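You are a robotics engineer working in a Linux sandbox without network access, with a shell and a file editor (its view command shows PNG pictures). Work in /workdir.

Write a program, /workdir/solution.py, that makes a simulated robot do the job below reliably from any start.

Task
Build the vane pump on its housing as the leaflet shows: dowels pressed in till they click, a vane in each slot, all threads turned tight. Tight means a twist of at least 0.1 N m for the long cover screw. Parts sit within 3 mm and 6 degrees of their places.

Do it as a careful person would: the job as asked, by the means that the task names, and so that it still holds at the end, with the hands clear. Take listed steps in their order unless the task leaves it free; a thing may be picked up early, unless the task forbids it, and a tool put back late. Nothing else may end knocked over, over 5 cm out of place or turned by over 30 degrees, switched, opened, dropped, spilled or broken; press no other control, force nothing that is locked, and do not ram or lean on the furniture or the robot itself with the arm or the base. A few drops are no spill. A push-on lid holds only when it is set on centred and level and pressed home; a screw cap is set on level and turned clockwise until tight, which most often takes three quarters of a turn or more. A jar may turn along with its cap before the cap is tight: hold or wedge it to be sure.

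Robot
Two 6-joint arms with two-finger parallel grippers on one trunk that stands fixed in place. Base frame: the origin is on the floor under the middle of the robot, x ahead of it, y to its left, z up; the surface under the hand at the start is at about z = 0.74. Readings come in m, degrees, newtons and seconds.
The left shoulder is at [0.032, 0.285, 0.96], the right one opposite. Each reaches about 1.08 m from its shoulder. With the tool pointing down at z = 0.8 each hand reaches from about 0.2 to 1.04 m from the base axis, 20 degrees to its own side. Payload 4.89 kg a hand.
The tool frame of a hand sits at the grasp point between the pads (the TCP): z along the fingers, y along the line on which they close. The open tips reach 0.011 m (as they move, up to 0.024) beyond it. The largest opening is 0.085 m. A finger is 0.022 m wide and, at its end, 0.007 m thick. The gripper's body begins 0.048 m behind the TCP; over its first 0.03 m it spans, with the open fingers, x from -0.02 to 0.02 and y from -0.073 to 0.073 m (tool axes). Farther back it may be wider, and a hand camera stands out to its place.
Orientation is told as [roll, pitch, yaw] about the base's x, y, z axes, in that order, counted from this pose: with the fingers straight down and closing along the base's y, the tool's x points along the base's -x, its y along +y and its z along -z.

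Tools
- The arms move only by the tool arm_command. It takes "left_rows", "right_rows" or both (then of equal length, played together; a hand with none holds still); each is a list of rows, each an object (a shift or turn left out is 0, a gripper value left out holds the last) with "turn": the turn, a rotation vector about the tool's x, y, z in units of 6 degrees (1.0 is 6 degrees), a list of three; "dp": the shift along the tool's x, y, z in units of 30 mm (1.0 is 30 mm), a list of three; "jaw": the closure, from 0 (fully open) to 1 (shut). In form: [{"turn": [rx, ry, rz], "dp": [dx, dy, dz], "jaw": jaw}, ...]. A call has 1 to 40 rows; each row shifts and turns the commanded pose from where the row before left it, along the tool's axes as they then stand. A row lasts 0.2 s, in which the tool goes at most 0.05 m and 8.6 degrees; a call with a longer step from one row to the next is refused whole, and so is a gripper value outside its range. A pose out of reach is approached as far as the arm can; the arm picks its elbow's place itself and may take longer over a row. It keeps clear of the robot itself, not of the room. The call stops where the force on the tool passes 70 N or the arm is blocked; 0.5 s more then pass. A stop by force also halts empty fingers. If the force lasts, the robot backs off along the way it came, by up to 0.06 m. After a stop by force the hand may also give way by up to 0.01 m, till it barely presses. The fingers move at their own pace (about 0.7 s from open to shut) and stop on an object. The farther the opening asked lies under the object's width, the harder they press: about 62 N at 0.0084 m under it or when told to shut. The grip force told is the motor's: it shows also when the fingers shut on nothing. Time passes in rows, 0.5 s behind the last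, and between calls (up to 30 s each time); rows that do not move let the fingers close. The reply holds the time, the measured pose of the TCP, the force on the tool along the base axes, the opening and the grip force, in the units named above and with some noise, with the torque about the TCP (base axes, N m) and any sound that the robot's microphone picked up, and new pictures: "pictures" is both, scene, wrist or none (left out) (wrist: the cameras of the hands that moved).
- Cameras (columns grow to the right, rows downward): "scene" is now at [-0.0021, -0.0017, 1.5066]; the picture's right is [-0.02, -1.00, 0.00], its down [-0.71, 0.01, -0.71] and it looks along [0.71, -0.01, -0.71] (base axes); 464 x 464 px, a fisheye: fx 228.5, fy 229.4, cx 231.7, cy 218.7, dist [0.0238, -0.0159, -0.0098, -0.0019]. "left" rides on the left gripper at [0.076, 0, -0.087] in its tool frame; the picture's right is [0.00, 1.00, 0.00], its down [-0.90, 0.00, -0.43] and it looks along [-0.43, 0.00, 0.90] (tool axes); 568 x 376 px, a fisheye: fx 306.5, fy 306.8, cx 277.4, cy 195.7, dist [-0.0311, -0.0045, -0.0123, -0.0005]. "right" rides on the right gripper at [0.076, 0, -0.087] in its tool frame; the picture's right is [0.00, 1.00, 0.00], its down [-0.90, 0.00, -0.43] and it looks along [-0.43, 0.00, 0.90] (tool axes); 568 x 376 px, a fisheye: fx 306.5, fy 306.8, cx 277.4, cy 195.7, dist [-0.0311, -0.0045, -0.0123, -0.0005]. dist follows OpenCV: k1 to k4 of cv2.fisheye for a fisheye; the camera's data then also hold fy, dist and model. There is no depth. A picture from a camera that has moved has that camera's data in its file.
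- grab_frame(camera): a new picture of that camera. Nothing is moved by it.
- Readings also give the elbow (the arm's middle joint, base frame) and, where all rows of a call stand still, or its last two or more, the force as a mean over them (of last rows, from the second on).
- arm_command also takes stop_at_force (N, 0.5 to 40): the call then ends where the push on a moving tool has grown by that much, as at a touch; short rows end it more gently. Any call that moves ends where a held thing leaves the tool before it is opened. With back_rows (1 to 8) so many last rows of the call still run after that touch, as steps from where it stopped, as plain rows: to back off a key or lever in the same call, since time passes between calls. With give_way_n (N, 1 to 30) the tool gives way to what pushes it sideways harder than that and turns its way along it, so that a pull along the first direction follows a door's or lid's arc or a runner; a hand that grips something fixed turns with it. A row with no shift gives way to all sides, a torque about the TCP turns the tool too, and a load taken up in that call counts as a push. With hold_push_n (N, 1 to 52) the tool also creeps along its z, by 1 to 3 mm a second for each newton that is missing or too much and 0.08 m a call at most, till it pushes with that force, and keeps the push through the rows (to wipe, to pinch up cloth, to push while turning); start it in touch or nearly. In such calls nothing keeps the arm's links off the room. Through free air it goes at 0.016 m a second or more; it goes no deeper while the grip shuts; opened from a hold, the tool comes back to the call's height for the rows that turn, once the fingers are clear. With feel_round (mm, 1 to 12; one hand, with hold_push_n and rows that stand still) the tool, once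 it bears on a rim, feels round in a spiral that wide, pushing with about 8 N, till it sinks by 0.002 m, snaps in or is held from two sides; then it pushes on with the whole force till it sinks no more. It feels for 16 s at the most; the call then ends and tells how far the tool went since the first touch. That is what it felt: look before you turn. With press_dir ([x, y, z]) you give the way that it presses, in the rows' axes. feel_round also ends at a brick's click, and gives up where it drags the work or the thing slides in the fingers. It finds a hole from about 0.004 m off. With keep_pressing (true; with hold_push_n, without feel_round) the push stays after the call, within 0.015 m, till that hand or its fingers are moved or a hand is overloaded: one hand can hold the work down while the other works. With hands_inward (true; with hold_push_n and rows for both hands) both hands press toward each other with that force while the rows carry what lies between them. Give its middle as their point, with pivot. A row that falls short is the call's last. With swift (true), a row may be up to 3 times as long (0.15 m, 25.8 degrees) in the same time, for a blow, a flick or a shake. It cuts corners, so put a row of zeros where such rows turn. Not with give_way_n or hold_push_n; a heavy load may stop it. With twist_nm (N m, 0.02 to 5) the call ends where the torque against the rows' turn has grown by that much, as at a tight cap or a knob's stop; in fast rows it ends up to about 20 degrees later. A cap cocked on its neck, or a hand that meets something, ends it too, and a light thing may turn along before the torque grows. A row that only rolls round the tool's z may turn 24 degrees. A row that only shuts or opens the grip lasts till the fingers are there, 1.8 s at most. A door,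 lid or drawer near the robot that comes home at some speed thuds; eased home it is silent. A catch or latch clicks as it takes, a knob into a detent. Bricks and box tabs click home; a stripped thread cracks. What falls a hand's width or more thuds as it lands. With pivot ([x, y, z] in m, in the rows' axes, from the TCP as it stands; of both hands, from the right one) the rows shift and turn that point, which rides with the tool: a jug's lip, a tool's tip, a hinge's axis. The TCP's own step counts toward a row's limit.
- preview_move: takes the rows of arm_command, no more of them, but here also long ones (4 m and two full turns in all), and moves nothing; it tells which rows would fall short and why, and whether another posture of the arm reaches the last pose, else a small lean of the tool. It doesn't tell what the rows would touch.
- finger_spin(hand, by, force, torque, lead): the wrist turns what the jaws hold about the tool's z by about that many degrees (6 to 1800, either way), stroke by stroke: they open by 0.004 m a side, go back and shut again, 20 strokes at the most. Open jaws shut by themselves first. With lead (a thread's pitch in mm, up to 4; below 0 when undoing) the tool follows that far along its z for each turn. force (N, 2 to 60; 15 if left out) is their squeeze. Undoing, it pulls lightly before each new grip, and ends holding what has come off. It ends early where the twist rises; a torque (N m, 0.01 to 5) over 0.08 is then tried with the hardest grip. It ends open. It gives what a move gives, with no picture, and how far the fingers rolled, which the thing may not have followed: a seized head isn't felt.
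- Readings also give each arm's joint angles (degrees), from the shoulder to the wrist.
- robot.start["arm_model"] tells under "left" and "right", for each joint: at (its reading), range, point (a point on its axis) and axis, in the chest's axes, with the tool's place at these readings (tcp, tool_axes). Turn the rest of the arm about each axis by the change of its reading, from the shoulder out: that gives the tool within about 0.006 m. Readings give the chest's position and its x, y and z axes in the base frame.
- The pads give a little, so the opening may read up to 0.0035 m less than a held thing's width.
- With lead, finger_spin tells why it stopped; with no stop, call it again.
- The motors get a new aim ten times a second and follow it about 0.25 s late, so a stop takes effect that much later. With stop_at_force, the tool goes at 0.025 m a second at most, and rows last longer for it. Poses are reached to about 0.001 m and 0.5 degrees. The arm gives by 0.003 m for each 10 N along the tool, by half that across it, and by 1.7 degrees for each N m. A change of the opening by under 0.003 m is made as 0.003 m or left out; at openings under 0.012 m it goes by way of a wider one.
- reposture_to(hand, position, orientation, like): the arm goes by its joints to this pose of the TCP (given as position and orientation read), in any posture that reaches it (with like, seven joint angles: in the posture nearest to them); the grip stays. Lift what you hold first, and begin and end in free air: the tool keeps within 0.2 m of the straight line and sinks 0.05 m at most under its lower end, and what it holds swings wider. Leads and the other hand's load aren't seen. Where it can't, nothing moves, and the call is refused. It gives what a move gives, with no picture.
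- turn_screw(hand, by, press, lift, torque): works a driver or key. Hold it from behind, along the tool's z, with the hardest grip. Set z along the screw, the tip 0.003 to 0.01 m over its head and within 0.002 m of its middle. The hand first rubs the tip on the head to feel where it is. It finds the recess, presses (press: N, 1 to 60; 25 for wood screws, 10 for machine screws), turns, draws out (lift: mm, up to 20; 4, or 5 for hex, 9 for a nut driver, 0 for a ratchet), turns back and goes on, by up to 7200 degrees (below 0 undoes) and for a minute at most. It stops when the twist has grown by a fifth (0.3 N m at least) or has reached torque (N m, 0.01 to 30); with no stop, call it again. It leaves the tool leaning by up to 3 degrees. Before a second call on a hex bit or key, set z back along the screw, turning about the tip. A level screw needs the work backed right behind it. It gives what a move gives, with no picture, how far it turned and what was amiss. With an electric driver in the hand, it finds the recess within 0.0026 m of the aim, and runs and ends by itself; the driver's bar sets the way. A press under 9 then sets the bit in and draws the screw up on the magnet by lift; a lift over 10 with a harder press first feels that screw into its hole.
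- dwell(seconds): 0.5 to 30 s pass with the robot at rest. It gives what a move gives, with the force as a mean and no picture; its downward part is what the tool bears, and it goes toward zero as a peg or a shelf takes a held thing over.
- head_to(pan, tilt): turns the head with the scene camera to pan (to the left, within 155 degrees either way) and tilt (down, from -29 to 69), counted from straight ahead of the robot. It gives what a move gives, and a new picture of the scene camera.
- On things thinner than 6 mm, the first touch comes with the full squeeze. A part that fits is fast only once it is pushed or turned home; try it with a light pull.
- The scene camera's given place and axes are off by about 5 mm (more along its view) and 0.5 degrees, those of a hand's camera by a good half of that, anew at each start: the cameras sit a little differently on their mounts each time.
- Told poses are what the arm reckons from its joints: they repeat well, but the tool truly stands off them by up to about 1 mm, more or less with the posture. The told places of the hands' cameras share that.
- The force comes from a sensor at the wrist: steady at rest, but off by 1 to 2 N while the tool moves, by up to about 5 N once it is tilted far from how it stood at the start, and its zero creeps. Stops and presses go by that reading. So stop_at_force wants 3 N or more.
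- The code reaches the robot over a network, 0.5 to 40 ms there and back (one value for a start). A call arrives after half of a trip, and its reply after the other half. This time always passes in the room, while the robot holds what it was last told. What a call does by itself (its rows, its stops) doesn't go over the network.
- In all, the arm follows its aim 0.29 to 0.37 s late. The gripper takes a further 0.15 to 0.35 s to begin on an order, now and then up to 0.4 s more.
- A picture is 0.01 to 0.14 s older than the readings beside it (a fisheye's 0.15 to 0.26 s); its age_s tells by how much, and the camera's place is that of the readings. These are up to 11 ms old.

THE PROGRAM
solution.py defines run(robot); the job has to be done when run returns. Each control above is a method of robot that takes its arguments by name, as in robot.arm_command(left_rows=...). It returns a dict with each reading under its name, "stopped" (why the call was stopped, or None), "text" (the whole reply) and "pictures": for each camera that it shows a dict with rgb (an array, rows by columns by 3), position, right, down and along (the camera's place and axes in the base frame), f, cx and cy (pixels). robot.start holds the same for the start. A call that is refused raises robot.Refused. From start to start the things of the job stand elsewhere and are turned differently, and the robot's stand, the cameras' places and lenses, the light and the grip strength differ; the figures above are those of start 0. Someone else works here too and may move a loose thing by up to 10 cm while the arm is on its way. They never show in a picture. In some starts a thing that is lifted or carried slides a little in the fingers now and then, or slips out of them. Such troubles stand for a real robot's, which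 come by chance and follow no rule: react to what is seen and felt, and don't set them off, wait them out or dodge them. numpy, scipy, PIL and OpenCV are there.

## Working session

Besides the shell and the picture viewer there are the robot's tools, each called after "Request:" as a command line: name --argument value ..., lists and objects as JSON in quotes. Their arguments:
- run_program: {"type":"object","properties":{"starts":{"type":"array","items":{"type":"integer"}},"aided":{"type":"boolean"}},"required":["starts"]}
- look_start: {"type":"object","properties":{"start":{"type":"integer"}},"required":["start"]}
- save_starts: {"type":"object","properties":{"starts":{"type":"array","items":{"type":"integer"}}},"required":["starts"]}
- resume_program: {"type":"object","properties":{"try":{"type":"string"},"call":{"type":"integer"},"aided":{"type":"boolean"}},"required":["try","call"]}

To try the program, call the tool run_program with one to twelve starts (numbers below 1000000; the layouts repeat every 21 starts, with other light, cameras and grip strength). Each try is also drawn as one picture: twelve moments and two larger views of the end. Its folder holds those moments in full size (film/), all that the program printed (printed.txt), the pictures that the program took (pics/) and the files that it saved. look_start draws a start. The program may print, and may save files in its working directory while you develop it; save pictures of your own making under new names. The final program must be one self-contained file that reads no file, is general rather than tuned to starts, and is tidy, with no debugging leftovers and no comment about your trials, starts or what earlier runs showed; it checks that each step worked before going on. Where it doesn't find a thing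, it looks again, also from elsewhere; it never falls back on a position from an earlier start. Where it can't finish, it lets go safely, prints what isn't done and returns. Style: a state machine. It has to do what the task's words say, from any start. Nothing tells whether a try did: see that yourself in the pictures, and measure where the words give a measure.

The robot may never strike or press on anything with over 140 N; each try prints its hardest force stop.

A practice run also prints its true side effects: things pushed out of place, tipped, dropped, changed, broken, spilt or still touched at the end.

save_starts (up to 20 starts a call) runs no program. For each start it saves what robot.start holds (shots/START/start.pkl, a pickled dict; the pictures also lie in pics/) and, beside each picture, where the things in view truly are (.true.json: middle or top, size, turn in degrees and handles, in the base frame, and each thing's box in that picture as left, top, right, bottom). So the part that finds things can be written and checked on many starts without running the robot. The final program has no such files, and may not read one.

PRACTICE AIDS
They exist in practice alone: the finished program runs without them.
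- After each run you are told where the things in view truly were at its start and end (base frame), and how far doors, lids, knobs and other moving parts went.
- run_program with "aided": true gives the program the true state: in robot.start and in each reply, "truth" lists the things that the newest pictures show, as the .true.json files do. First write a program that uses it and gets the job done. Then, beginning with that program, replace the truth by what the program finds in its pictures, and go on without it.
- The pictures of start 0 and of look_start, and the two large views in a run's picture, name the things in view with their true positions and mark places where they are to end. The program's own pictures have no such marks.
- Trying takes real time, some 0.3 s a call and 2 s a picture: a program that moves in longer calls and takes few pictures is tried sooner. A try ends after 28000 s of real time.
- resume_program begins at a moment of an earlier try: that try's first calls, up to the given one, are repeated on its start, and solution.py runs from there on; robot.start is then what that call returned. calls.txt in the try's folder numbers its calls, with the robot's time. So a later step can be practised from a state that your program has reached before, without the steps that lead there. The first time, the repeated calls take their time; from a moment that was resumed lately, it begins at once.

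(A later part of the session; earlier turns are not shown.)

Request:
resume_program --try "011_start0" --call 128 --aided true

```text
start 0: the program ran to its end; ended at 244 s after 17 calls; force stops 0; side effects: none; picture: runs/014_start0/film.png
truly, at the start (base frame, m): vane pump housing middle [0.76, -0.256, 0.757], turned -158.0 degrees; lip seal middle [0.979, 0.449, 0.744], turned 163.0 degrees; bronze port plate middle [0.737, 0.361, 0.744], turned -107.0 degrees; cam ring middle [0.747, -0.01, 0.75], turned -33.0 degrees; slotted rotor middle [0.715, 0.138, 0.765], turned 98.0 degrees; carbon vane middle [0.84, -0.08, 0.754], turned 0.0 degrees; carbon vane middle [0.84, -0.12, 0.754], turned 0.0 degrees; carbon vane middle [0.84, -0.16, 0.754], turned 0.0 degrees; carbon vane middle [0.88, -0.08, 0.754], turned 0.0 degrees; carbon vane middle [0.88, -0.12, 0.754], turned 0.0 degrees; carbon vane middle [0.88, -0.16, 0.754], turned 0.0 degrees; vane pump cover middle [0.838, 0.147, 0.752], turned -127.0 degrees; stepped dowel middle [0.87, 0.358, 0.776], turned -90.0 degrees; stepped dowel middle [0.87, 0.324, 0.776], turned -90.0 degrees; long cover screw middle [0.87, -0.23, 0.768], turned -90.0 degrees; long cover screw middle [0.87, -0.27, 0.768], turned -90.0 degrees
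truly, at the end (base frame, m): vane pump housing middle [0.701, -0.118, 0.757], turned 150.0 degrees; lip seal middle [0.701, -0.118, 0.776], turned 134.0 degrees; bronze port plate middle [0.737, 0.361, 0.744], turned -107.0 degrees; cam ring middle [0.747, -0.01, 0.75], turned -33.0 degrees; slotted rotor middle [0.715, 0.138, 0.765], turned 98.0 degrees; carbon vane middle [0.84, -0.08, 0.754], turned 0.0 degrees; carbon vane middle [0.84, -0.12, 0.754], turned 0.0 degrees; carbon vane middle [0.84, -0.16, 0.754], turned 0.0 degrees; carbon vane middle [0.88, -0.08, 0.754], turned 0.0 degrees; carbon vane middle [0.88, -0.12, 0.754], turned 0.0 degrees; carbon vane middle [0.88, -0.16, 0.754], turned 0.0 degrees; vane pump cover middle [0.838, 0.147, 0.752], turned -127.0 degrees; stepped dowel middle [0.87, 0.358, 0.776], turned -90.0 degrees; stepped dowel middle [0.724, -0.15, 0.792], turned -139.0 degrees; long cover screw middle [0.87, -0.23, 0.768], turned -90.0 degrees; electric cross screwdriver middle [0.85, -0.371, 0.899], turned 0.0 degrees
[([870.0, 358.0, 776.0], -90.0, 0), ([725.0, -153.0, 798.0], -135.0, 0)] [([704.0, -121.0, 757.0], 150.0, 0)]
   2 touch d [ 0.1  0.7 -2. ] rot [0. 0. 0.] F [0.9 0.1 0.2] T [0.06, 0.08, 0.01] op 8.0
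[([870.0, 358.0, 776.0], -90.0, 0), ([725.0, -153.0, 796.0], -135.0, 0)] [([704.0, -121.0, 757.0], 150.0, 0)]
   4       [arm_command] None the left tool went since the first touch: [0.0006, 0.0023, -0.0032]
   4 feel d [ 0.6  2.7 -5.3] rot [ 0.4 -0.  -0.3] F [-4.9 -1.9  8.6] T [-0.13, 0.33, 0.0] op 7.6
[([870.0, 358.0, 776.0], -90.0, 0), ([725.0, -150.0, 793.0], -138.0, 7)] [([701.0, -118.0, 757.0], 150.0, 0)]
   6 press20 d [ 0.   2.7 -5.6] rot [-0.4 -0.8  0.1] F [-0.5 -1.9 18.8] T [-0.06, 0.18, 0.01] op 7.6
[([870.0, 358.0, 776.0], -90.0, 0), ([725.0, -151.0, 793.0], -138.0, 6)] [([701.0, -118.0, 757.0], 150.0, 0)]
   8 press30 d [-0.1  2.4 -6.5] rot [-0.6 -1.1  0.1] F [-0.6 -0.7 29.1] T [-0.03, 0.14, 0.01] op 7.6
[([870.0, 358.0, 776.0], -90.0, 0), ([725.0, -151.0, 792.0], -139.0, 7)] [([701.0, -118.0, 757.0], 150.0, 0)]
  10 press40 d [  0.1   2.2 -14.5] rot [-0.8 -1.4  0.1] F [-0.4  0.2 38.1] T [0.0, 0.05, 0.01] op 7.6
[([870.0, 358.0, 776.0], -90.0, 0), ([725.0, -151.0, 792.0], -139.0, 7)] [([701.0, -118.0, 757.0], 150.0, 0)]
  12 press50 d [  0.5   2.1 -21.4] rot [-0.7 -1.6  0.1] F [-1.1 -0.3 46.8] T [0.01, 0.02, 0.01] op 7.6
[([870.0, 358.0, 776.0], -90.0, 0), ([725.0, -151.0, 791.0], -139.0, 7)] [([701.0, -118.0, 757.0], 150.0, 0)]
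  14 unload d [ -0.2   2.7 -21.6] rot [-0.8 -1.5  0.1] F [ 1.5 -0.8  2.4] T [0.1, -0.01, 0.01] op 7.6
  15 open d [ -1.3   2.6 -22.4] rot [-0.7 -1.5  0.1] F [-0.3 -0.3  2.4] T [0.05, 0.03, 0.02] op 20.0
  16 up d [-1.2  2.7  6.4] rot [-0.8 -1.5  0.1] F [ 0.6 -0.3 -0.7] T [0.04, 0.1, 0.01] op 20.0
[([870.0, 358.0, 776.0], -90.0, 0), ([724.0, -150.0, 792.0], -139.0, 7)] [([701.0, -118.0, 757.0], 150.0, 0)]
```

```bash
cd /workdir; ls; ls src dev tools runs; wc -l src/*.py; cat build.py
```

```text
build.py
dev
pics
runs
shots
solution.py
src
start0
tools
view
dev:
base.py
hooks.py
x1.py

runs:
002_start1
003_start0
004_start0
005_start0
006_start0
007_start0
008_start0
008_start1
008_start10
008_start11
008_start2
008_start3
008_start4
008_start5
008_start6
008_start7
008_start8
008_start9
009_start0
010_start0
011_start0
012_start0
013_start0
014_start0

src:
a_geometry.py
b_shapes.py
c_vision.py
d_hand.py
e_bench.py
f_finding.py
g_handling.py
h_job.py

tools:
ba1.py
ba2.py
cam.py
cands.pkl
dbg.py
edge.py
kin.py
lib.py
mont.py
o2.py
t1.py
t2.py
t3.py
t4.py
t5.py
t6.py
t7.py
t8.py
truth.py
  129 src/a_geometry.py
  133 src/b_shapes.py
  181 src/c_vision.py
  178 src/d_hand.py
  112 src/e_bench.py
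   90 src/f_finding.py
  174 src/g_handling.py
  209 src/h_job.py
 1206 total
#!/usr/bin/env python
"""build.py final | dev [snapshot.pkl [state]] [+extra.py]"""
import sys,glob,re,base64,zlib,os
src=''.join(open(f).read() for f in sorted(glob.glob('/workdir/src/[a-y]_*.py')))
args=[a for a in sys.argv[1:] if a[0] not in '+-']
if args[0]=='final':
    src=''.join(l for l in src.splitlines(True) if not l.rstrip().endswith('# dev'))
else:
    src+=open('/workdir/dev/hooks.py').read()
    src+='VERBOSE=%r\n'%('-q' not in sys.argv)
    if len(args)>1:
        m=re.search(r'snap_(\d+)_(\w+)\.pkl',args[1])
        src+='RESUME=(%d,%r,%r)\n'%(int(m[1]),args[2] if len(args)>2 else m[2],base64.b64encode(zlib.compress(open(args[1],'rb').read())).decode())
        print('resume: try',os.path.basename(os.path.dirname(args[1])),'call',int(m[1]))
    else: src+='RESUME=None\n'
    for a in sys.argv[1:]:
        if a[0]=='+': src+=open(a[1:]).read()
compile(src,'solution.py','exec')
open('/workdir/solution.py','w').write(src)
```

```bash
cd /workdir; cat src/a_geometry.py src/b_shapes.py
```

```text
"""Builds the vane pump: finds the parts with the hand cameras, stacks them on the housing, tightens the screws.

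Lengths are in mm and angles in degrees, in the robot's base frame. A pose is a 4 x 4 matrix. A part's own frame
has its origin in the middle of its underside and its x along its long side.
"""
import itertools
from dataclasses import dataclass, field

import cv2
import numpy as np
from scipy import fft
from scipy.optimize import linear_sum_assignment
from scipy.spatial.transform import Rotation

TABLE = 740.0


class Setback(Exception):
    """A step did not work out; the job looks at the bench again and goes on from what it finds."""


# ---------------------------------------------------------------------------------------------------- geometry

def pose(x=0.0, y=0.0, z=0.0, yaw=0.0, pitch=0.0, roll=0.0):
    m = np.eye(4)
    m[:3, :3] = Rotation.from_euler("xyz", [roll, pitch, yaw], degrees=True).as_matrix()
    m[:3, 3] = x, y, z
    return m


DOWN = pose(pitch=180.0)  # the tool with its fingers straight down, closing along y


def inverse(m):
    out = np.eye(4)
    out[:3, :3] = m[:3, :3].T
    out[:3, 3] = -m[:3, :3].T @ m[:3, 3]
    return out


def carry(m, points):
    return np.asarray(points, float) @ m[:3, :3].T + m[:3, 3]


def shifted(m, shift):
    out = m.copy()
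    out[:3, 3] += shift
    return out


def raised(m, height):
    return shifted(m, (0.0, 0.0, height))


def nudged(m, step):
    """The pose after a shift and a turn (six numbers) along its own axes."""
    change = np.eye(4)
    change[:3, :3] = Rotation.from_rotvec(step[3:], degrees=True).as_matrix()
    change[:3, 3] = step[:3]
    return m @ change


def step_between(a, b):
    """The shift and turn, along a's axes, that lead from a to b."""
    change = inverse(a) @ b
    return np.concatenate([change[:3, 3], Rotation.from_matrix(change[:3, :3]).as_rotvec(degrees=True)])


def wrapped(angle, period=360.0):
    return (angle + period / 2) % period - period / 2


def yaw_of(m):
    return float(np.degrees(np.arctan2(m[1, 0], m[0, 0])))


def lean_of(m):
    return float(np.degrees(np.arccos(min(abs(m[2, 2]), 1.0))))


def levelled(m):
    return pose(*m[:3, 3], yaw_of(m))


def apart(a, b):
    """How far two poses lie from each other, seen from above."""
    return float(np.hypot(*(a[:2, 3] - b[:2, 3])))


def size(vector):
    return float(np.linalg.norm(vector))


@dataclass
class Box:
    frame: np.ndarray
    half: np.ndarray

    @staticmethod
    def spanning(xs, ys, zs):
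        ends = np.sort(np.array([xs, ys, zs], float))
        return Box(pose(*ends.mean(1)), (ends[:, 1] - ends[:, 0]) / 2)

    def at(self, m):
        return Box(m @ self.frame, self.half)

    def hides(self, eye, points, margin=0.0):
        """Which of the points the box hides from the eye."""
        to_box = inverse(self.frame)
        start = carry(to_box, eye)
        way = carry(to_box, points) - start
        way[np.abs(way) < 1e-9] = 1e-9
        half = self.half + margin
        a, b = (-half - start) / way, (half - start) / way
        enter, leave = np.minimum(a, b).max(-1), np.maximum(a, b).min(-1)
        return (enter < leave) & (leave > 0) & (enter < 1)

    def distance(self, points):
        """From the box's surface; below zero inside it."""
        q = np.abs(carry(inverse(self.frame), points)) - self.half
        return np.linalg.norm(np.maximum(q, 0), axis=-1) + np.minimum(q.max(-1), 0)

    def lattice(self, spacing):
        axes = [np.linspace(-h, h, int(np.ceil(2 * h / spacing)) + 1) for h in self.half]
        return carry(self.frame, np.stack(np.meshgrid(*axes), -1).reshape(-1, 3))


def block(length, width, bottom, top, x=0.0, y=0.0):
    return Box.spanning((x - length / 2, x + length / 2), (y - width / 2, y + width / 2), (bottom, top))


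# ------------------------------------------------------------------------------------------- shapes of the things
# An edge is a list of rows (x, y, z, tx, ty, tz): points with the edge's direction there.

def arc(x, y, z, radius, first=0.0, last=360.0, radius_y=None, spacing=2.5):
    radius_y = radius_y or radius
    count = max(int(np.radians(last - first) * radius / spacing), int((last - first) / 26), 2)
    a = np.radians(first + (last - first) * (np.arange(count) + 0.5) / count)
    along = np.stack([-radius * np.sin(a), radius_y * np.cos(a), 0 * a], 1)
    points = np.stack([x + radius * np.cos(a), y + radius_y * np.sin(a), z + 0 * a], 1)
    return np.hstack([points, along / np.linalg.norm(along, axis=1, keepdims=True)])


def line(a, b, spacing=3.0):
    a, b = np.array(a, float), np.array(b, float)
    count = max(int(size(b - a) / spacing), 2)
    points = a + (b - a) * ((np.arange(count) + 0.5) / count)[:, None]
    return np.hstack([points, np.tile((b - a) / size(b - a), (count, 1))])


def edges_at(m, edges):
    return np.hstack([carry(m, edges[:, :3]), edges[:, 3:] @ m[:3, :3].T])


def all_round(edges, times):
    return np.vstack([edges_at(pose(yaw=360 * i / times), edges) for i in range(times)])


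def outline(length, width, z, corner, spacing=3.0):
    a, b = length / 2, width / 2
    half = [line((a, corner - b, z), (a, b - corner, z), spacing), line((a - corner, b, z), (corner - a, b, z), spacing)]
    if corner > 3:
        half += [arc(a - corner, b - corner, z, corner, 0, 90), arc(corner - a, b - corner, z, corner, 90, 180)]
    return all_round(np.vstack(half), 2)


DOWEL_HOLES = ((34.0, -16.0), (-34.0, 16.0))
SCREW_HOLES = ((37.0, 4.0), (-37.0, -4.0))


def face(z, dowel_radius, screw_radius, length=91.6, width=57.6):
    """What all the stacked parts have in common: the outline and the four holes."""
    return np.vstack([outline(length, width, z, 15.0)] + [arc(x, y, z, dowel_radius) for x, y in DOWEL_HOLES]
                     + [arc(x, y, z, screw_radius) for x, y in SCREW_HOLES])


def ports(z):
    return all_round(np.vstack([arc(0, 0, z, 17.0, 28, 62), arc(0, 0, z, 22.0, 28, 62)]), 4)


def rotor_face(z):
    sides = [line((9.0, y, z), (20.0, y, z), 1.5) for y in (-2.85, 2.85)]
    return all_round(np.vstack(sides + [arc(0, 0, z, 20.8, 11, 49, spacing=2.0)]), 6)


def cuboid(length, width, top, bottom):
    uprights = [line((x, y, bottom), (x, y, top), 1.5)
                for x in (-length / 2, length / 2) for y in (-width / 2, width / 2)]
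    return np.vstack(uprights + [outline(length, width, bottom, 0.3, 1.0)])


@dataclass
class Rod:
    """An upright cylinder on a shape's axis. Its outline depends on where it is seen from."""
    radius: float
    bottom: float
    top: float
    foot: bool = False  # whether its lower rim stands out
    crown: bool = False  # whether its upper rim does

    def outline(self, eye):
        toward = np.degrees(np.arctan2(eye[1], eye[0]))
        spread = np.degrees(np.arccos(min(self.radius / (np.hypot(eye[0], eye[1]) + 1e-9), 1.0)))
        edges = [edges_at(pose(yaw=toward + turn), line((self.radius, 0, self.bottom), (self.radius, 0, self.top), 2.0))
                 for turn in (-spread, spread)]
        if self.foot:
            edges.append(arc(0, 0, self.bottom, self.radius, toward - 80, toward + 80, spacing=1.2))
        if self.crown:
            edges.append(arc(0, 0, self.top, self.radius, toward + 100, toward + 260, spacing=1.2))
        return np.vstack(edges)


@dataclass(eq=False)
class Shape:
    name: str
    face: np.ndarray  # the edges in the plane by which it is searched for
    solids: list  # boxes that hold all of it
    period: float = 180.0  # it looks the same after this turn; 0 if it is round
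    more: list = field(default_factory=list)  # edges in other planes
    rods: list = field(default_factory=list)
    cores: list = field(default_factory=list)  # boxes inside it that hide some of its own edges

    def __post_init__(self):
        self.edges = np.vstack([self.face] + self.more)
        self.radius = float(np.hypot(self.edges[:, 0], self.edges[:, 1]).max())
        self.height = max(box.frame[2, 3] + box.half[2] for box in self.solids)

    def seen_from(self, eye):
        return np.vstack([self.edges] + [rod.outline(eye) for rod in self.rods])


def rounded_core(bottom, top):
    return [block(91, 36, bottom, top - 0.3), block(83, 49, bottom, top - 0.3), block(70, 57, bottom, top - 0.3)]


def round_core(radius, bottom, top):
    return [block(1.8 * radius, 0.8 * radius, bottom, top - 0.3).at(pose(yaw=yaw)) for yaw in (0, 45, 90, 135)]


FLANGE = [outline(124, 80, 7, 8.0, 4.0)] + [arc(x, y, 7, 3.15) for x in (-54, 54) for y in (-32, 32)]
HOUSING = Shape("housing", np.vstack([face(34, 3.15, 2.95, 92, 58), ports(34), arc(0, 0, 34, 12.25)]),
                [block(124, 80, 0, 7), block(92, 58, 0, 34), block(131, 26, 7, 33)], more=FLANGE,
                cores=rounded_core(7, 34) + [block(131, 24, 8, 31)])
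PLATE = Shape("port plate", np.vstack([face(8, 4.3, 3.4), ports(8), arc(0, 0, 8, 6.45)]), [block(92, 58, 0, 8)])
RING = Shape("cam ring", np.vstack([face(20, 4.3, 3.4), arc(0, 0, 20, 26.1, radius_y=21.65)]), [block(92, 58, 0, 20)])
COVER = Shape("cover", face(10, 4.3, 3.4), [block(92, 58, 0, 10), block(30, 30, 0, 24)],
              more=[arc(0, 0, 24, 14.0)], cores=round_core(14, 10, 24))
ROTOR = Shape("rotor", rotor_face(38.7), [block(42, 42, 19, 38.7), block(12, 12, 0, 51)], period=60.0,
              more=[arc(0, 0, 51, 4.83)], cores=round_core(6, 38.7, 50))
SEAL = Shape("lip seal", np.vstack([arc(0, 0, 8, r, spacing=2.0) for r in (7.2, 10.0)]), [block(24, 24, 0, 8)],
             period=0.0, rods=[Rod(12.0, 0.0, 8.0, foot=True, crown=True)])
DOWEL = Shape("dowel", arc(0, 0, 46, 2.7, spacing=1.0), [block(8, 8, 0, 46)], period=0.0,
              rods=[Rod(4.0, 10.0, 44.7, foot=True), Rod(3.0, 0.5, 5.0, foot=True)])
VANE = Shape("vane", outline(12, 5, 20, 0.3, 1.0), [block(12, 5, 0, 20)], more=[cuboid(12, 5, 20, 0)],
             cores=[block(11.6, 4.6, 0.2, 19.8)])
SCREW = Shape("screw", arc(0, 0, 48, 5.25, spacing=1.0), [block(11, 11, 45, 49), block(6, 6, 0, 49)], period=0.0,
              rods=[Rod(2.7, 0.5, 42.0, foot=True)], cores=round_core(4.5, 45, 47.5))
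DOWEL_RACK = Shape("dowel rack", outline(124, 48, 23, 4.0), [block(124, 48, 0, 23)])
VANE_RACK = Shape("vane rack", outline(116, 72, 12, 4.0), [block(116, 72, 0, 12)])
SCREW_RACK = Shape("screw rack", outline(73, 28.5, 32, 4.5), [block(73, 29, 0, 32)])
DRIVER = Shape("driver in its stand", outline(105, 70, 70, 1.0), [block(105, 70, 0, 70), block(46, 60, 70, 120),
                                                                   block(44, 44, 70, 228)], cores=[block(42, 42, 85, 226)])
```

```bash
cd /workdir; cat src/c_vision.py src/d_hand.py
```

```text
# ------------------------------------------------------------------------------------------------------ vision

class View:
    """One picture of a hand camera. `mount` corrects the camera's told place; `screens` are boxes in its way."""

    def __init__(self, picture, mount, level, screens):
        self.rgb = picture["rgb"].astype(np.float32)
        u, _, vt = np.linalg.svd(np.array([picture["right"], picture["down"], picture["along"]], float).T)
        self.told = np.eye(4)
        self.told[:3, :3] = u @ vt
        self.told[:3, 3] = 1000 * np.asarray(picture["position"]) - (0.0, 0.0, level)
        self.focal = np.array([picture["f"], picture["fy"]])
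        self.centre = np.array([picture["cx"], picture["cy"]])
        self.dist = picture["dist"]
        self.mount = mount
        self.screens = screens

    @property
    def frame(self):
        return nudged(self.told, self.mount)

    def pixels(self, points, frame=None):
        q = carry(inverse(self.frame if frame is None else frame), points)
        off_axis = np.hypot(q[..., 0], q[..., 1]) + 1e-9
        t = np.minimum(np.arctan2(off_axis, q[..., 2]), 1.3)
        k, t2 = self.dist, t * t
        bent = t * (1 + t2 * (k[0] + t2 * (k[1] + t2 * (k[2] + t2 * k[3]))))
        return q[..., :2] * (bent / off_axis)[..., None] * self.focal + self.centre

    def sees(self, points, boxes=(), border=6):
        uv = self.pixels(points)
        height, width = self.rgb.shape[:2]
        seen = (uv > border).all(-1) & (uv[..., 0] < width - border) & (uv[..., 1] < height - border)
        seen &= np.linalg.norm((uv - self.centre) / self.focal, axis=-1) < 0.93
        eye = self.frame[:3, 3]
        for box in itertools.chain(self.screens, boxes):
            seen &= ~box.hides(eye, points)
        return seen

    def colours(self, uv):
        uv = np.atleast_2d(uv.astype(np.float32))
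        return cv2.remap(self.rgb, uv[..., 0], uv[..., 1], cv2.INTER_CUBIC, borderMode=cv2.BORDER_REPLICATE).clip(0)

    def plan(self, grid):
        """The picture laid onto a grid of points, and which of them it shows."""
        coarse = self.sees(grid[::3, ::3]).astype(np.uint8)
        seen = cv2.resize(cv2.erode(coarse, np.ones((3, 3))), grid.shape[1::-1], interpolation=cv2.INTER_NEAREST)
        return self.colours(self.pixels(grid)), seen > 0

    def trace(self, edges, reach):
        """Looks across each edge point for the strongest step of colour: its pixel, the normal, found or not."""
        uv = self.pixels(edges[:, :3])
        along = self.pixels(edges[:, :3] + 0.1 * edges[:, 3:]) - uv
        along /= np.linalg.norm(along, axis=1, keepdims=True) + 1e-9
        normal = np.stack([-along[:, 1], along[:, 0]], 1)
        offsets = np.arange(-reach - 1, reach + 1.01, 0.25)
        across = uv[:, None] + offsets[:, None] * normal[:, None]
        profile = sum(self.colours(across + side * along[:, None]) for side in (-0.7, 0.0, 0.7)) / 3
        step = np.linalg.norm(profile[:, 6:] - profile[:, :-6], axis=2)
        offsets = offsets[3:-3]
        best = np.argmax(step[:, 1:-1] * (1 - 0.3 * (offsets[1:-1] / reach) ** 2), 1) + 1
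        before, peak, after = (step[np.arange(len(best)), best + i] for i in (-1, 0, 1))
        found = (peak >= 0.98 * np.maximum(before, after)) & (peak > 18) & (best > 1) & (best < len(offsets) - 2)
        fine = np.clip(0.5 * (before - after) / np.minimum(before - 2 * peak + after, -1e-6), -1, 1)
        return uv + (offsets[best] + 0.25 * fine)[:, None] * normal, normal, found


@dataclass
class Match:
    pose: np.ndarray
    support: float  # the share of the edge points in view that the pictures confirm
    seen: float  # the share of the edge points that the best picture has in view


ON_TABLE = (30.0, 30.0, 0.3, 0.05, 0.05, 30.0)  # how far a fit may move a thing along and about its axes
MOUNT_PLAY = np.array([3.0, 3.0, 4.0, 0.4, 0.4, 0.4])


def fit(views, shape, guess, play=ON_TABLE, reaches=(5, 3, 2, 1.5), boxes=(), pivot=np.eye(4), calibrate=False):
    """Moves the shape about `pivot` till its edges lie on the pictures'; with `calibrate`, the camera's mount too."""
    mount = views[0].mount
    spread = np.concatenate([play, MOUNT_PLAY] if calibrate else [play])
    unknown = np.concatenate([np.zeros(6), mount])[:len(spread)]
    start, back = guess @ pivot, inverse(pivot)

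    def misses(x, traces):
        m = nudged(start, x[:6]) @ back
        return np.concatenate([
            ((view.pixels(carry(m, points), nudged(view.told, x[6:]) if calibrate else None) - uv) * normal).sum(1)
            for view, points, uv, normal in traces])

    for reach in reaches:
        m = nudged(start, unknown[:6]) @ back
        cores = [core.at(m) for core in shape.cores] + list(boxes)
        traces, in_view, seen_best = [], 0, 0.0
        for view in views:
            own = shape.seen_from(carry(inverse(m), view.frame[:3, 3]))
            edges = edges_at(m, own)
            seen = view.sees(edges[:, :3], cores)
            if seen.sum() >= 6:
                uv, normal, found = view.trace(edges[seen], reach)
                traces.append((view, own[seen][found, :3], uv[found], normal[found]))
                in_view, seen_best = in_view + seen.sum(), max(seen_best, seen.mean())
        if sum(len(trace[1]) for trace in traces) < 6:
            return Match(guess, 0.0, seen_best)
        miss = misses(unknown, traces)
        slopes = np.stack([(misses(unknown + 0.01 * e, traces) - miss) / 0.01 for e in np.eye(len(spread))], 1)
        change = np.zeros(len(spread))
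        for _ in range(6):
            weight = 1 / (1 + ((miss + slopes @ change) / (0.3 * reach)) ** 2) ** 2
            normal_matrix = slopes.T @ (slopes * weight[:, None]) + np.diag(spread ** -2.0)
            change = -np.linalg.solve(normal_matrix, slopes.T @ (weight * miss) + unknown / spread ** 2)
        unknown = unknown + change
        if calibrate:
            mount[:] = unknown[6:]
    m = nudged(start, unknown[:6]) @ back
    if not shape.period:
        m = m @ pose(yaw=-step_between(guess, m)[5])
    return Match(m, (np.abs(miss + slopes @ change) < 0.7).sum() / in_view, seen_best)


def plan_grid(xs, ys, z, cell):
    x, y = np.meshgrid(np.arange(*xs, cell), np.arange(*ys, cell), indexing="ij")
    return np.stack([x, y, np.full_like(x, z)], -1)


def edge_field(views, grid):
    """Per grid point, the direction of the edge that the views agree on, as a complex number of twice its angle."""
    total, weights = 0.0, 1e-9
    for view in views:
        image, seen = view.plan(grid)
        gx, gy = (cv2.Scharr(image, cv2.CV_32F, *order) / 32 for order in ((0, 1), (1, 0)))
        doubled = (gx * gx - gy * gy).sum(-1) + 2j * (gx * gy).sum(-1)
        offset = view.frame[:3, 3] - grid
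        weight = seen * (100 * offset[..., 2] / (offset ** 2).sum(-1)) ** 2
        total = total + weight * doubled / (np.abs(doubled) + 200)
        weights = weights + weight
    return (total / weights).astype(np.complex64)


def search(views, shape, xs, ys, base=TABLE, cell=1.5, count=4):
    """The likeliest poses of a level shape whose middle lies in the given ranges, each with its score."""
    pad = shape.radius + 5
    planes = []
    for z in np.unique(shape.edges[:, 2]):
        grid = plan_grid((xs[0] - pad, xs[1] + pad), (ys[0] - pad, ys[1] + pad), base + z, cell)
        padded = [fft.next_fast_len(n) for n in grid.shape[:2]]
        blur = np.exp(-2 * (0.6 * np.pi) ** 2 * np.add.outer(*(fft.fftfreq(n) ** 2 for n in padded)), dtype=np.float32)
        planes.append((shape.edges[shape.edges[:, 2] == z], blur * fft.fft2(edge_field(views, grid), padded)))
    turns = max(int(np.radians(shape.period) * shape.radius / (2 * cell)), 1)
    best, best_yaw = np.full(padded, -1.0), np.zeros(padded)
    for yaw in np.arange(turns) * shape.period / turns:
        product = 0
        for edges, spectrum in planes:
            edges = edges_at(pose(yaw=yaw), edges)
            stencil = np.zeros(padded, np.complex64)
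            np.add.at(stencil, tuple(np.round(edges[:, :2].T / cell).astype(int)), -(edges[:, 3] + 1j * edges[:, 4]) ** 2)
            product = product + spectrum * fft.fft2(stencil).conj()
        score = fft.ifft2(product).real / len(shape.edges)
        best_yaw[score > best] = yaw
        best = np.maximum(best, score)
    best = best[:grid.shape[0], :grid.shape[1]]
    best[(np.abs(grid[..., :2] - [np.mean(xs), np.mean(ys)]) > [np.ptp(xs) / 2, np.ptp(ys) / 2]).any(-1)] = -1
    guesses = []
    while len(guesses) < count and best.max() > 0.1:
        at = np.unravel_index(best.argmax(), best.shape)
        guesses.append((float(best[at]), pose(*grid[at][:2], base, best_yaw[at])))
        best[np.linalg.norm(grid - grid[at], axis=-1) < 0.6 * shape.radius] = -1
    return guesses


def search_near(views, shape, guess, within):
    """The likeliest pose that close to the guess, turned as little as its symmetry allows; None if there is none."""
    cell = max(min(size(view.frame[:3, 3] - guess[:3, 3]) for view in views) / 300, shape.radius / 50)
    found = search(views, shape, *(guess[i, 3] + np.array([-within, within]) for i in (0, 1)), guess[2, 3], cell, 1)
    if not found:
        return None
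    m = found[0][1]
    return pose(*m[:3, 3], yaw_of(guess) + (wrapped(yaw_of(m) - yaw_of(guess), shape.period) if shape.period else 0))


# ------------------------------------------------------------------------------------------- the hand and the arm

FULL_OPENING = 85.2
UPPER_ARM, FOREARM = 425.0, 392.0
LONGEST_STRETCH = 808.0  # from the shoulder to the wrist, with the elbow still a little bent


def tip_reach(opening):
    """How far the fingertips stand out beyond the TCP."""
    return -32.5 + float(np.sqrt(57.15 ** 2 - (opening / 2 - 6) ** 2))


def fingers(opening, margin=0.0):
    """The fingers and their links as boxes in the tool's frame."""
    h, tip, m = opening / 2, tip_reach(opening), margin
    parts = []
    for side in (-1, 1):
        parts += [Box.spanning((-11 - m, 11 + m), (side * (h - m), side * (h + 7 + m)), (tip - 38, tip + m)),
                  Box.spanning((-7 - m, 7 + m), (side * h, side * (h + 14 + m)), (tip - 45, tip - 9 + m)),
                  Box.spanning((-19, 19), (side * (h - m), side * (h + 18)), (tip - 70, tip - 47 + m)),
                  Box.spanning((-10, 10), (side * h, side * (h + 35)), (tip - 70, tip - 44 + m)),
                  Box.spanning((-10, 10), (side * h * 0.6, side * min(h + 52, 73)), (-80, tip - 57))]
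    return parts + [Box.spanning((-20, 20), (-40, 40), (-80, -50))]


def hand_balls(opening):
    """The hand as balls (x, y, z, radius) in the tool's frame."""
    h, tip = opening / 2, tip_reach(opening)
    balls = [(80, 0, -100, 30), (45, 0, -112, 26), (0, 0, -110, 44), (0, 0, -150, 44), (0, 0, -195, 44)]
    for side in (-1, 1):
        balls += [(x, side * (h + y), tip - z, 1.5) for x in (-11, -4, 4, 11) for y in (0.5, 7) for z in (0, 9, 22, 36)]
        balls += [(x, side * (h + 14), tip - z, 1.5) for x in (-7, 7) for z in (9, 22, 36)]
        balls += [(0, side * (h + 16), tip - 62, 23), (0, side * min(h + 36, 56), -72, 22), (0, side * 18, -78, 30)]
    return np.array(balls, float)


@dataclass
class Posture:
    """How an arm stands to bring its tool to a pose."""
    stretch: float
    heading: float
    twist: float  # of the last joint
    balls: np.ndarray

    @staticmethod
    def of(side, tool):
        shoulder = np.array([60.0, 420.0 * side, 960.0])
        hand = tool[:3, 3] - 242 * tool[:3, 2]
        x, y, _ = hand - shoulder
        heading = np.arctan2(y, x) + side * np.arcsin(134 / max(np.hypot(x, y), 140))
        ahead, across = np.array([np.cos(heading), np.sin(heading), 0]), np.array([-np.sin(heading), np.cos(heading), 0])
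        link = np.cross(tool[:3, 2], across)
        link /= size(link)
        wrist = hand - 100 * link
        outer = wrist + 127 * side * across
        along, up = (wrist - shoulder) @ ahead, wrist[2] - shoulder[2]
        stretch = float(np.hypot(along, up))
        lift = np.arctan2(up, along) + np.arccos(min((stretch ** 2 + UPPER_ARM ** 2 - FOREARM ** 2)
                                                     / (2 * stretch * UPPER_ARM), 1.0))
        elbow = shoulder + UPPER_ARM * (np.cos(lift) * ahead + (0, 0, np.sin(lift)))
        centres = np.vstack([np.linspace(hand, wrist, 4), np.linspace(wrist, outer, 4), np.linspace(outer, elbow, 10)])
        twist = np.degrees(np.arctan2(-tool[:3, 1] @ link, -tool[:3, 0] @ link))
        return Posture(stretch, float(np.degrees(heading)), float(twist), np.c_[centres, np.full(len(centres), 50.0)])

    @property
    def possible(self):
        return self.stretch < LONGEST_STRETCH and abs(self.twist) < 165


def backed(tool, distance):
    return nudged(tool, (0.0, 0.0, -distance, 0.0, 0.0, 0.0))


class Arm:
    """One arm with its gripper and camera, moved by poses instead of rows."""

    def __init__(self, robot, hand):
        self.robot, self.hand = robot, hand
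        self.side = 1 if hand == "left" else -1
        self.mount = np.zeros(6)  # how the camera sits off its told place
        self.level = 0.0  # how far the told heights lie over the true ones
        self.calibrated = False
        self.held = None
        self.read(robot.start)
        self.take_aim()

    def read(self, reply):
        roll, pitch, yaw = reply[f"{self.hand}_orientation"]
        x, y, z = 1000 * np.array(reply[f"{self.hand}_position"])
        self.at = pose(x, y, z - self.level, yaw, pitch, roll) @ DOWN
        self.opening = 1000 * reply[f"{self.hand}_opening"]
        self.force = np.array(reply[f"{self.hand}_contact_force"])
        self.reply = reply

    def take_aim(self):
        """After a stop the arm aims about where it stands; the next landings tell more exactly where."""
        self.aim, self.landings = self.at, 1

    def posture(self, tool):
        return Posture.of(self.side, tool)

    def between(self, a, b, stride=40.0, turn=7.0):
        """Poses along a straight way, turning the way that keeps the last joint off its stops."""
        tilts, yaws = [], []
        for m in (a, b):
            axis = np.cross((0, 0, -1), m[:3, 2])
            tilts.append(axis / (size(axis) + 1e-12) * np.degrees(np.arccos(np.clip(-m[2, 2], -1, 1))))
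            upright = Rotation.from_rotvec(-tilts[-1], degrees=True).as_matrix() @ m[:3, :3] @ DOWN[:3, :3]
            heading = self.posture(m).heading
            yaws.append(heading + wrapped(yaw_of(upright) - heading))
        count = int(max(size(b[:3, 3] - a[:3, 3]) / stride, np.hypot(size(tilts[1] - tilts[0]), yaws[1] - yaws[0]) / turn))
        way = []
        for t in np.linspace(0, 1, count + 2)[1:]:
            m = nudged(pose(*(a[:3, 3] + t * (b[:3, 3] - a[:3, 3]))), (0, 0, 0, *(tilts[0] + t * (tilts[1] - tilts[0]))))
            way.append(m @ pose(yaw=yaws[0] + t * (yaws[1] - yaws[0])) @ DOWN)
        return way

    def play(self, way, opening=None, **options):
        """Runs through the poses, a row for each. False if the robot stopped on the way."""
        rows = []
        for m in way:
            step = step_between(self.aim, m)
            rows.append({"dp": (step[:3] / 30).tolist(), "turn": (step[3:] / 6).tolist()})
            self.aim = m
        if opening is not None:
            rows[0]["jaw"] = float(np.clip(1 - opening / FULL_OPENING, 0, 1))
        for first in range(0, len(rows), 40):
            self.read(self.robot.arm_command(**{f"{self.hand}_rows": rows[first:first + 40]}, **options))
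            if self.reply["stopped"]:
                self.take_aim()
                return False
        return True

    def move(self, *stops, opening=None, stride=40.0):
        """Goes through free air by way of the poses."""
        way = []
        for stop in stops:
            way += self.between(way[-1] if way else self.aim, stop, stride) + [stop]
        if not self.play(way, opening):
            raise Setback(f"the {self.hand} arm was stopped: {self.reply['stopped']}")
        self.landings += 1
        self.aim = nudged(self.aim, step_between(self.aim, self.at) / self.landings)

    def settle(self, target, within=0.3, tries=6, tip=30.0):
        """Lands on the pose anew till the point `tip` ahead of the TCP lies close to its place."""
        def miss():
            return size((carry(self.at, (0, 0, tip)) - carry(target, (0, 0, tip)))[:2])

        if size(step_between(self.aim, target)) > 0.3:
            self.move(raised(target, 4.0), target)
        for attempt in range(tries):
            if miss() < within * (1 + attempt / tries):
                break
            self.move(shifted(target, (2.5 * np.cos(2.4 * attempt), 2.5 * np.sin(2.4 * attempt), 4.0)), target)
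        trace(f"   settle {attempt} miss {miss():.2f} {np.round(step_between(target, self.at), 2)}")  # dev

    def feel(self, shift, force=5.0, stride=3.0):
        """Shifts the tool till it touches something. False if it went all the way without."""
        start, landings, way = self.aim, self.landings, np.array(shift) / size(shift)
        if self.play(self.between(start, shifted(start, shift), stride), stop_at_force=force):
            return False
        self.aim, self.landings = shifted(start, way * ((self.at[:3, 3] - start[:3, 3]) @ way)), min(landings, 4)
        return True

    def press(self, force, rows=8, feel_round=None):
        """Pushes straight down with that force; with `feel_round`, it first feels for the hole."""
        options = {"feel_round": feel_round} if feel_round else {}
        self.play([self.aim] * rows, hold_push_n=force, press_dir=(-self.aim[2, :3]).tolist(), **options)
        self.take_aim()

    def grip(self, opening):
        self.play([self.aim], opening)

    def look(self):
        picture = self.robot.grab_frame(camera=self.hand)["pictures"][self.hand]
        return View(picture, self.mount, self.level, [box.at(self.at) for box in fingers(self.opening, 1.5)])
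```

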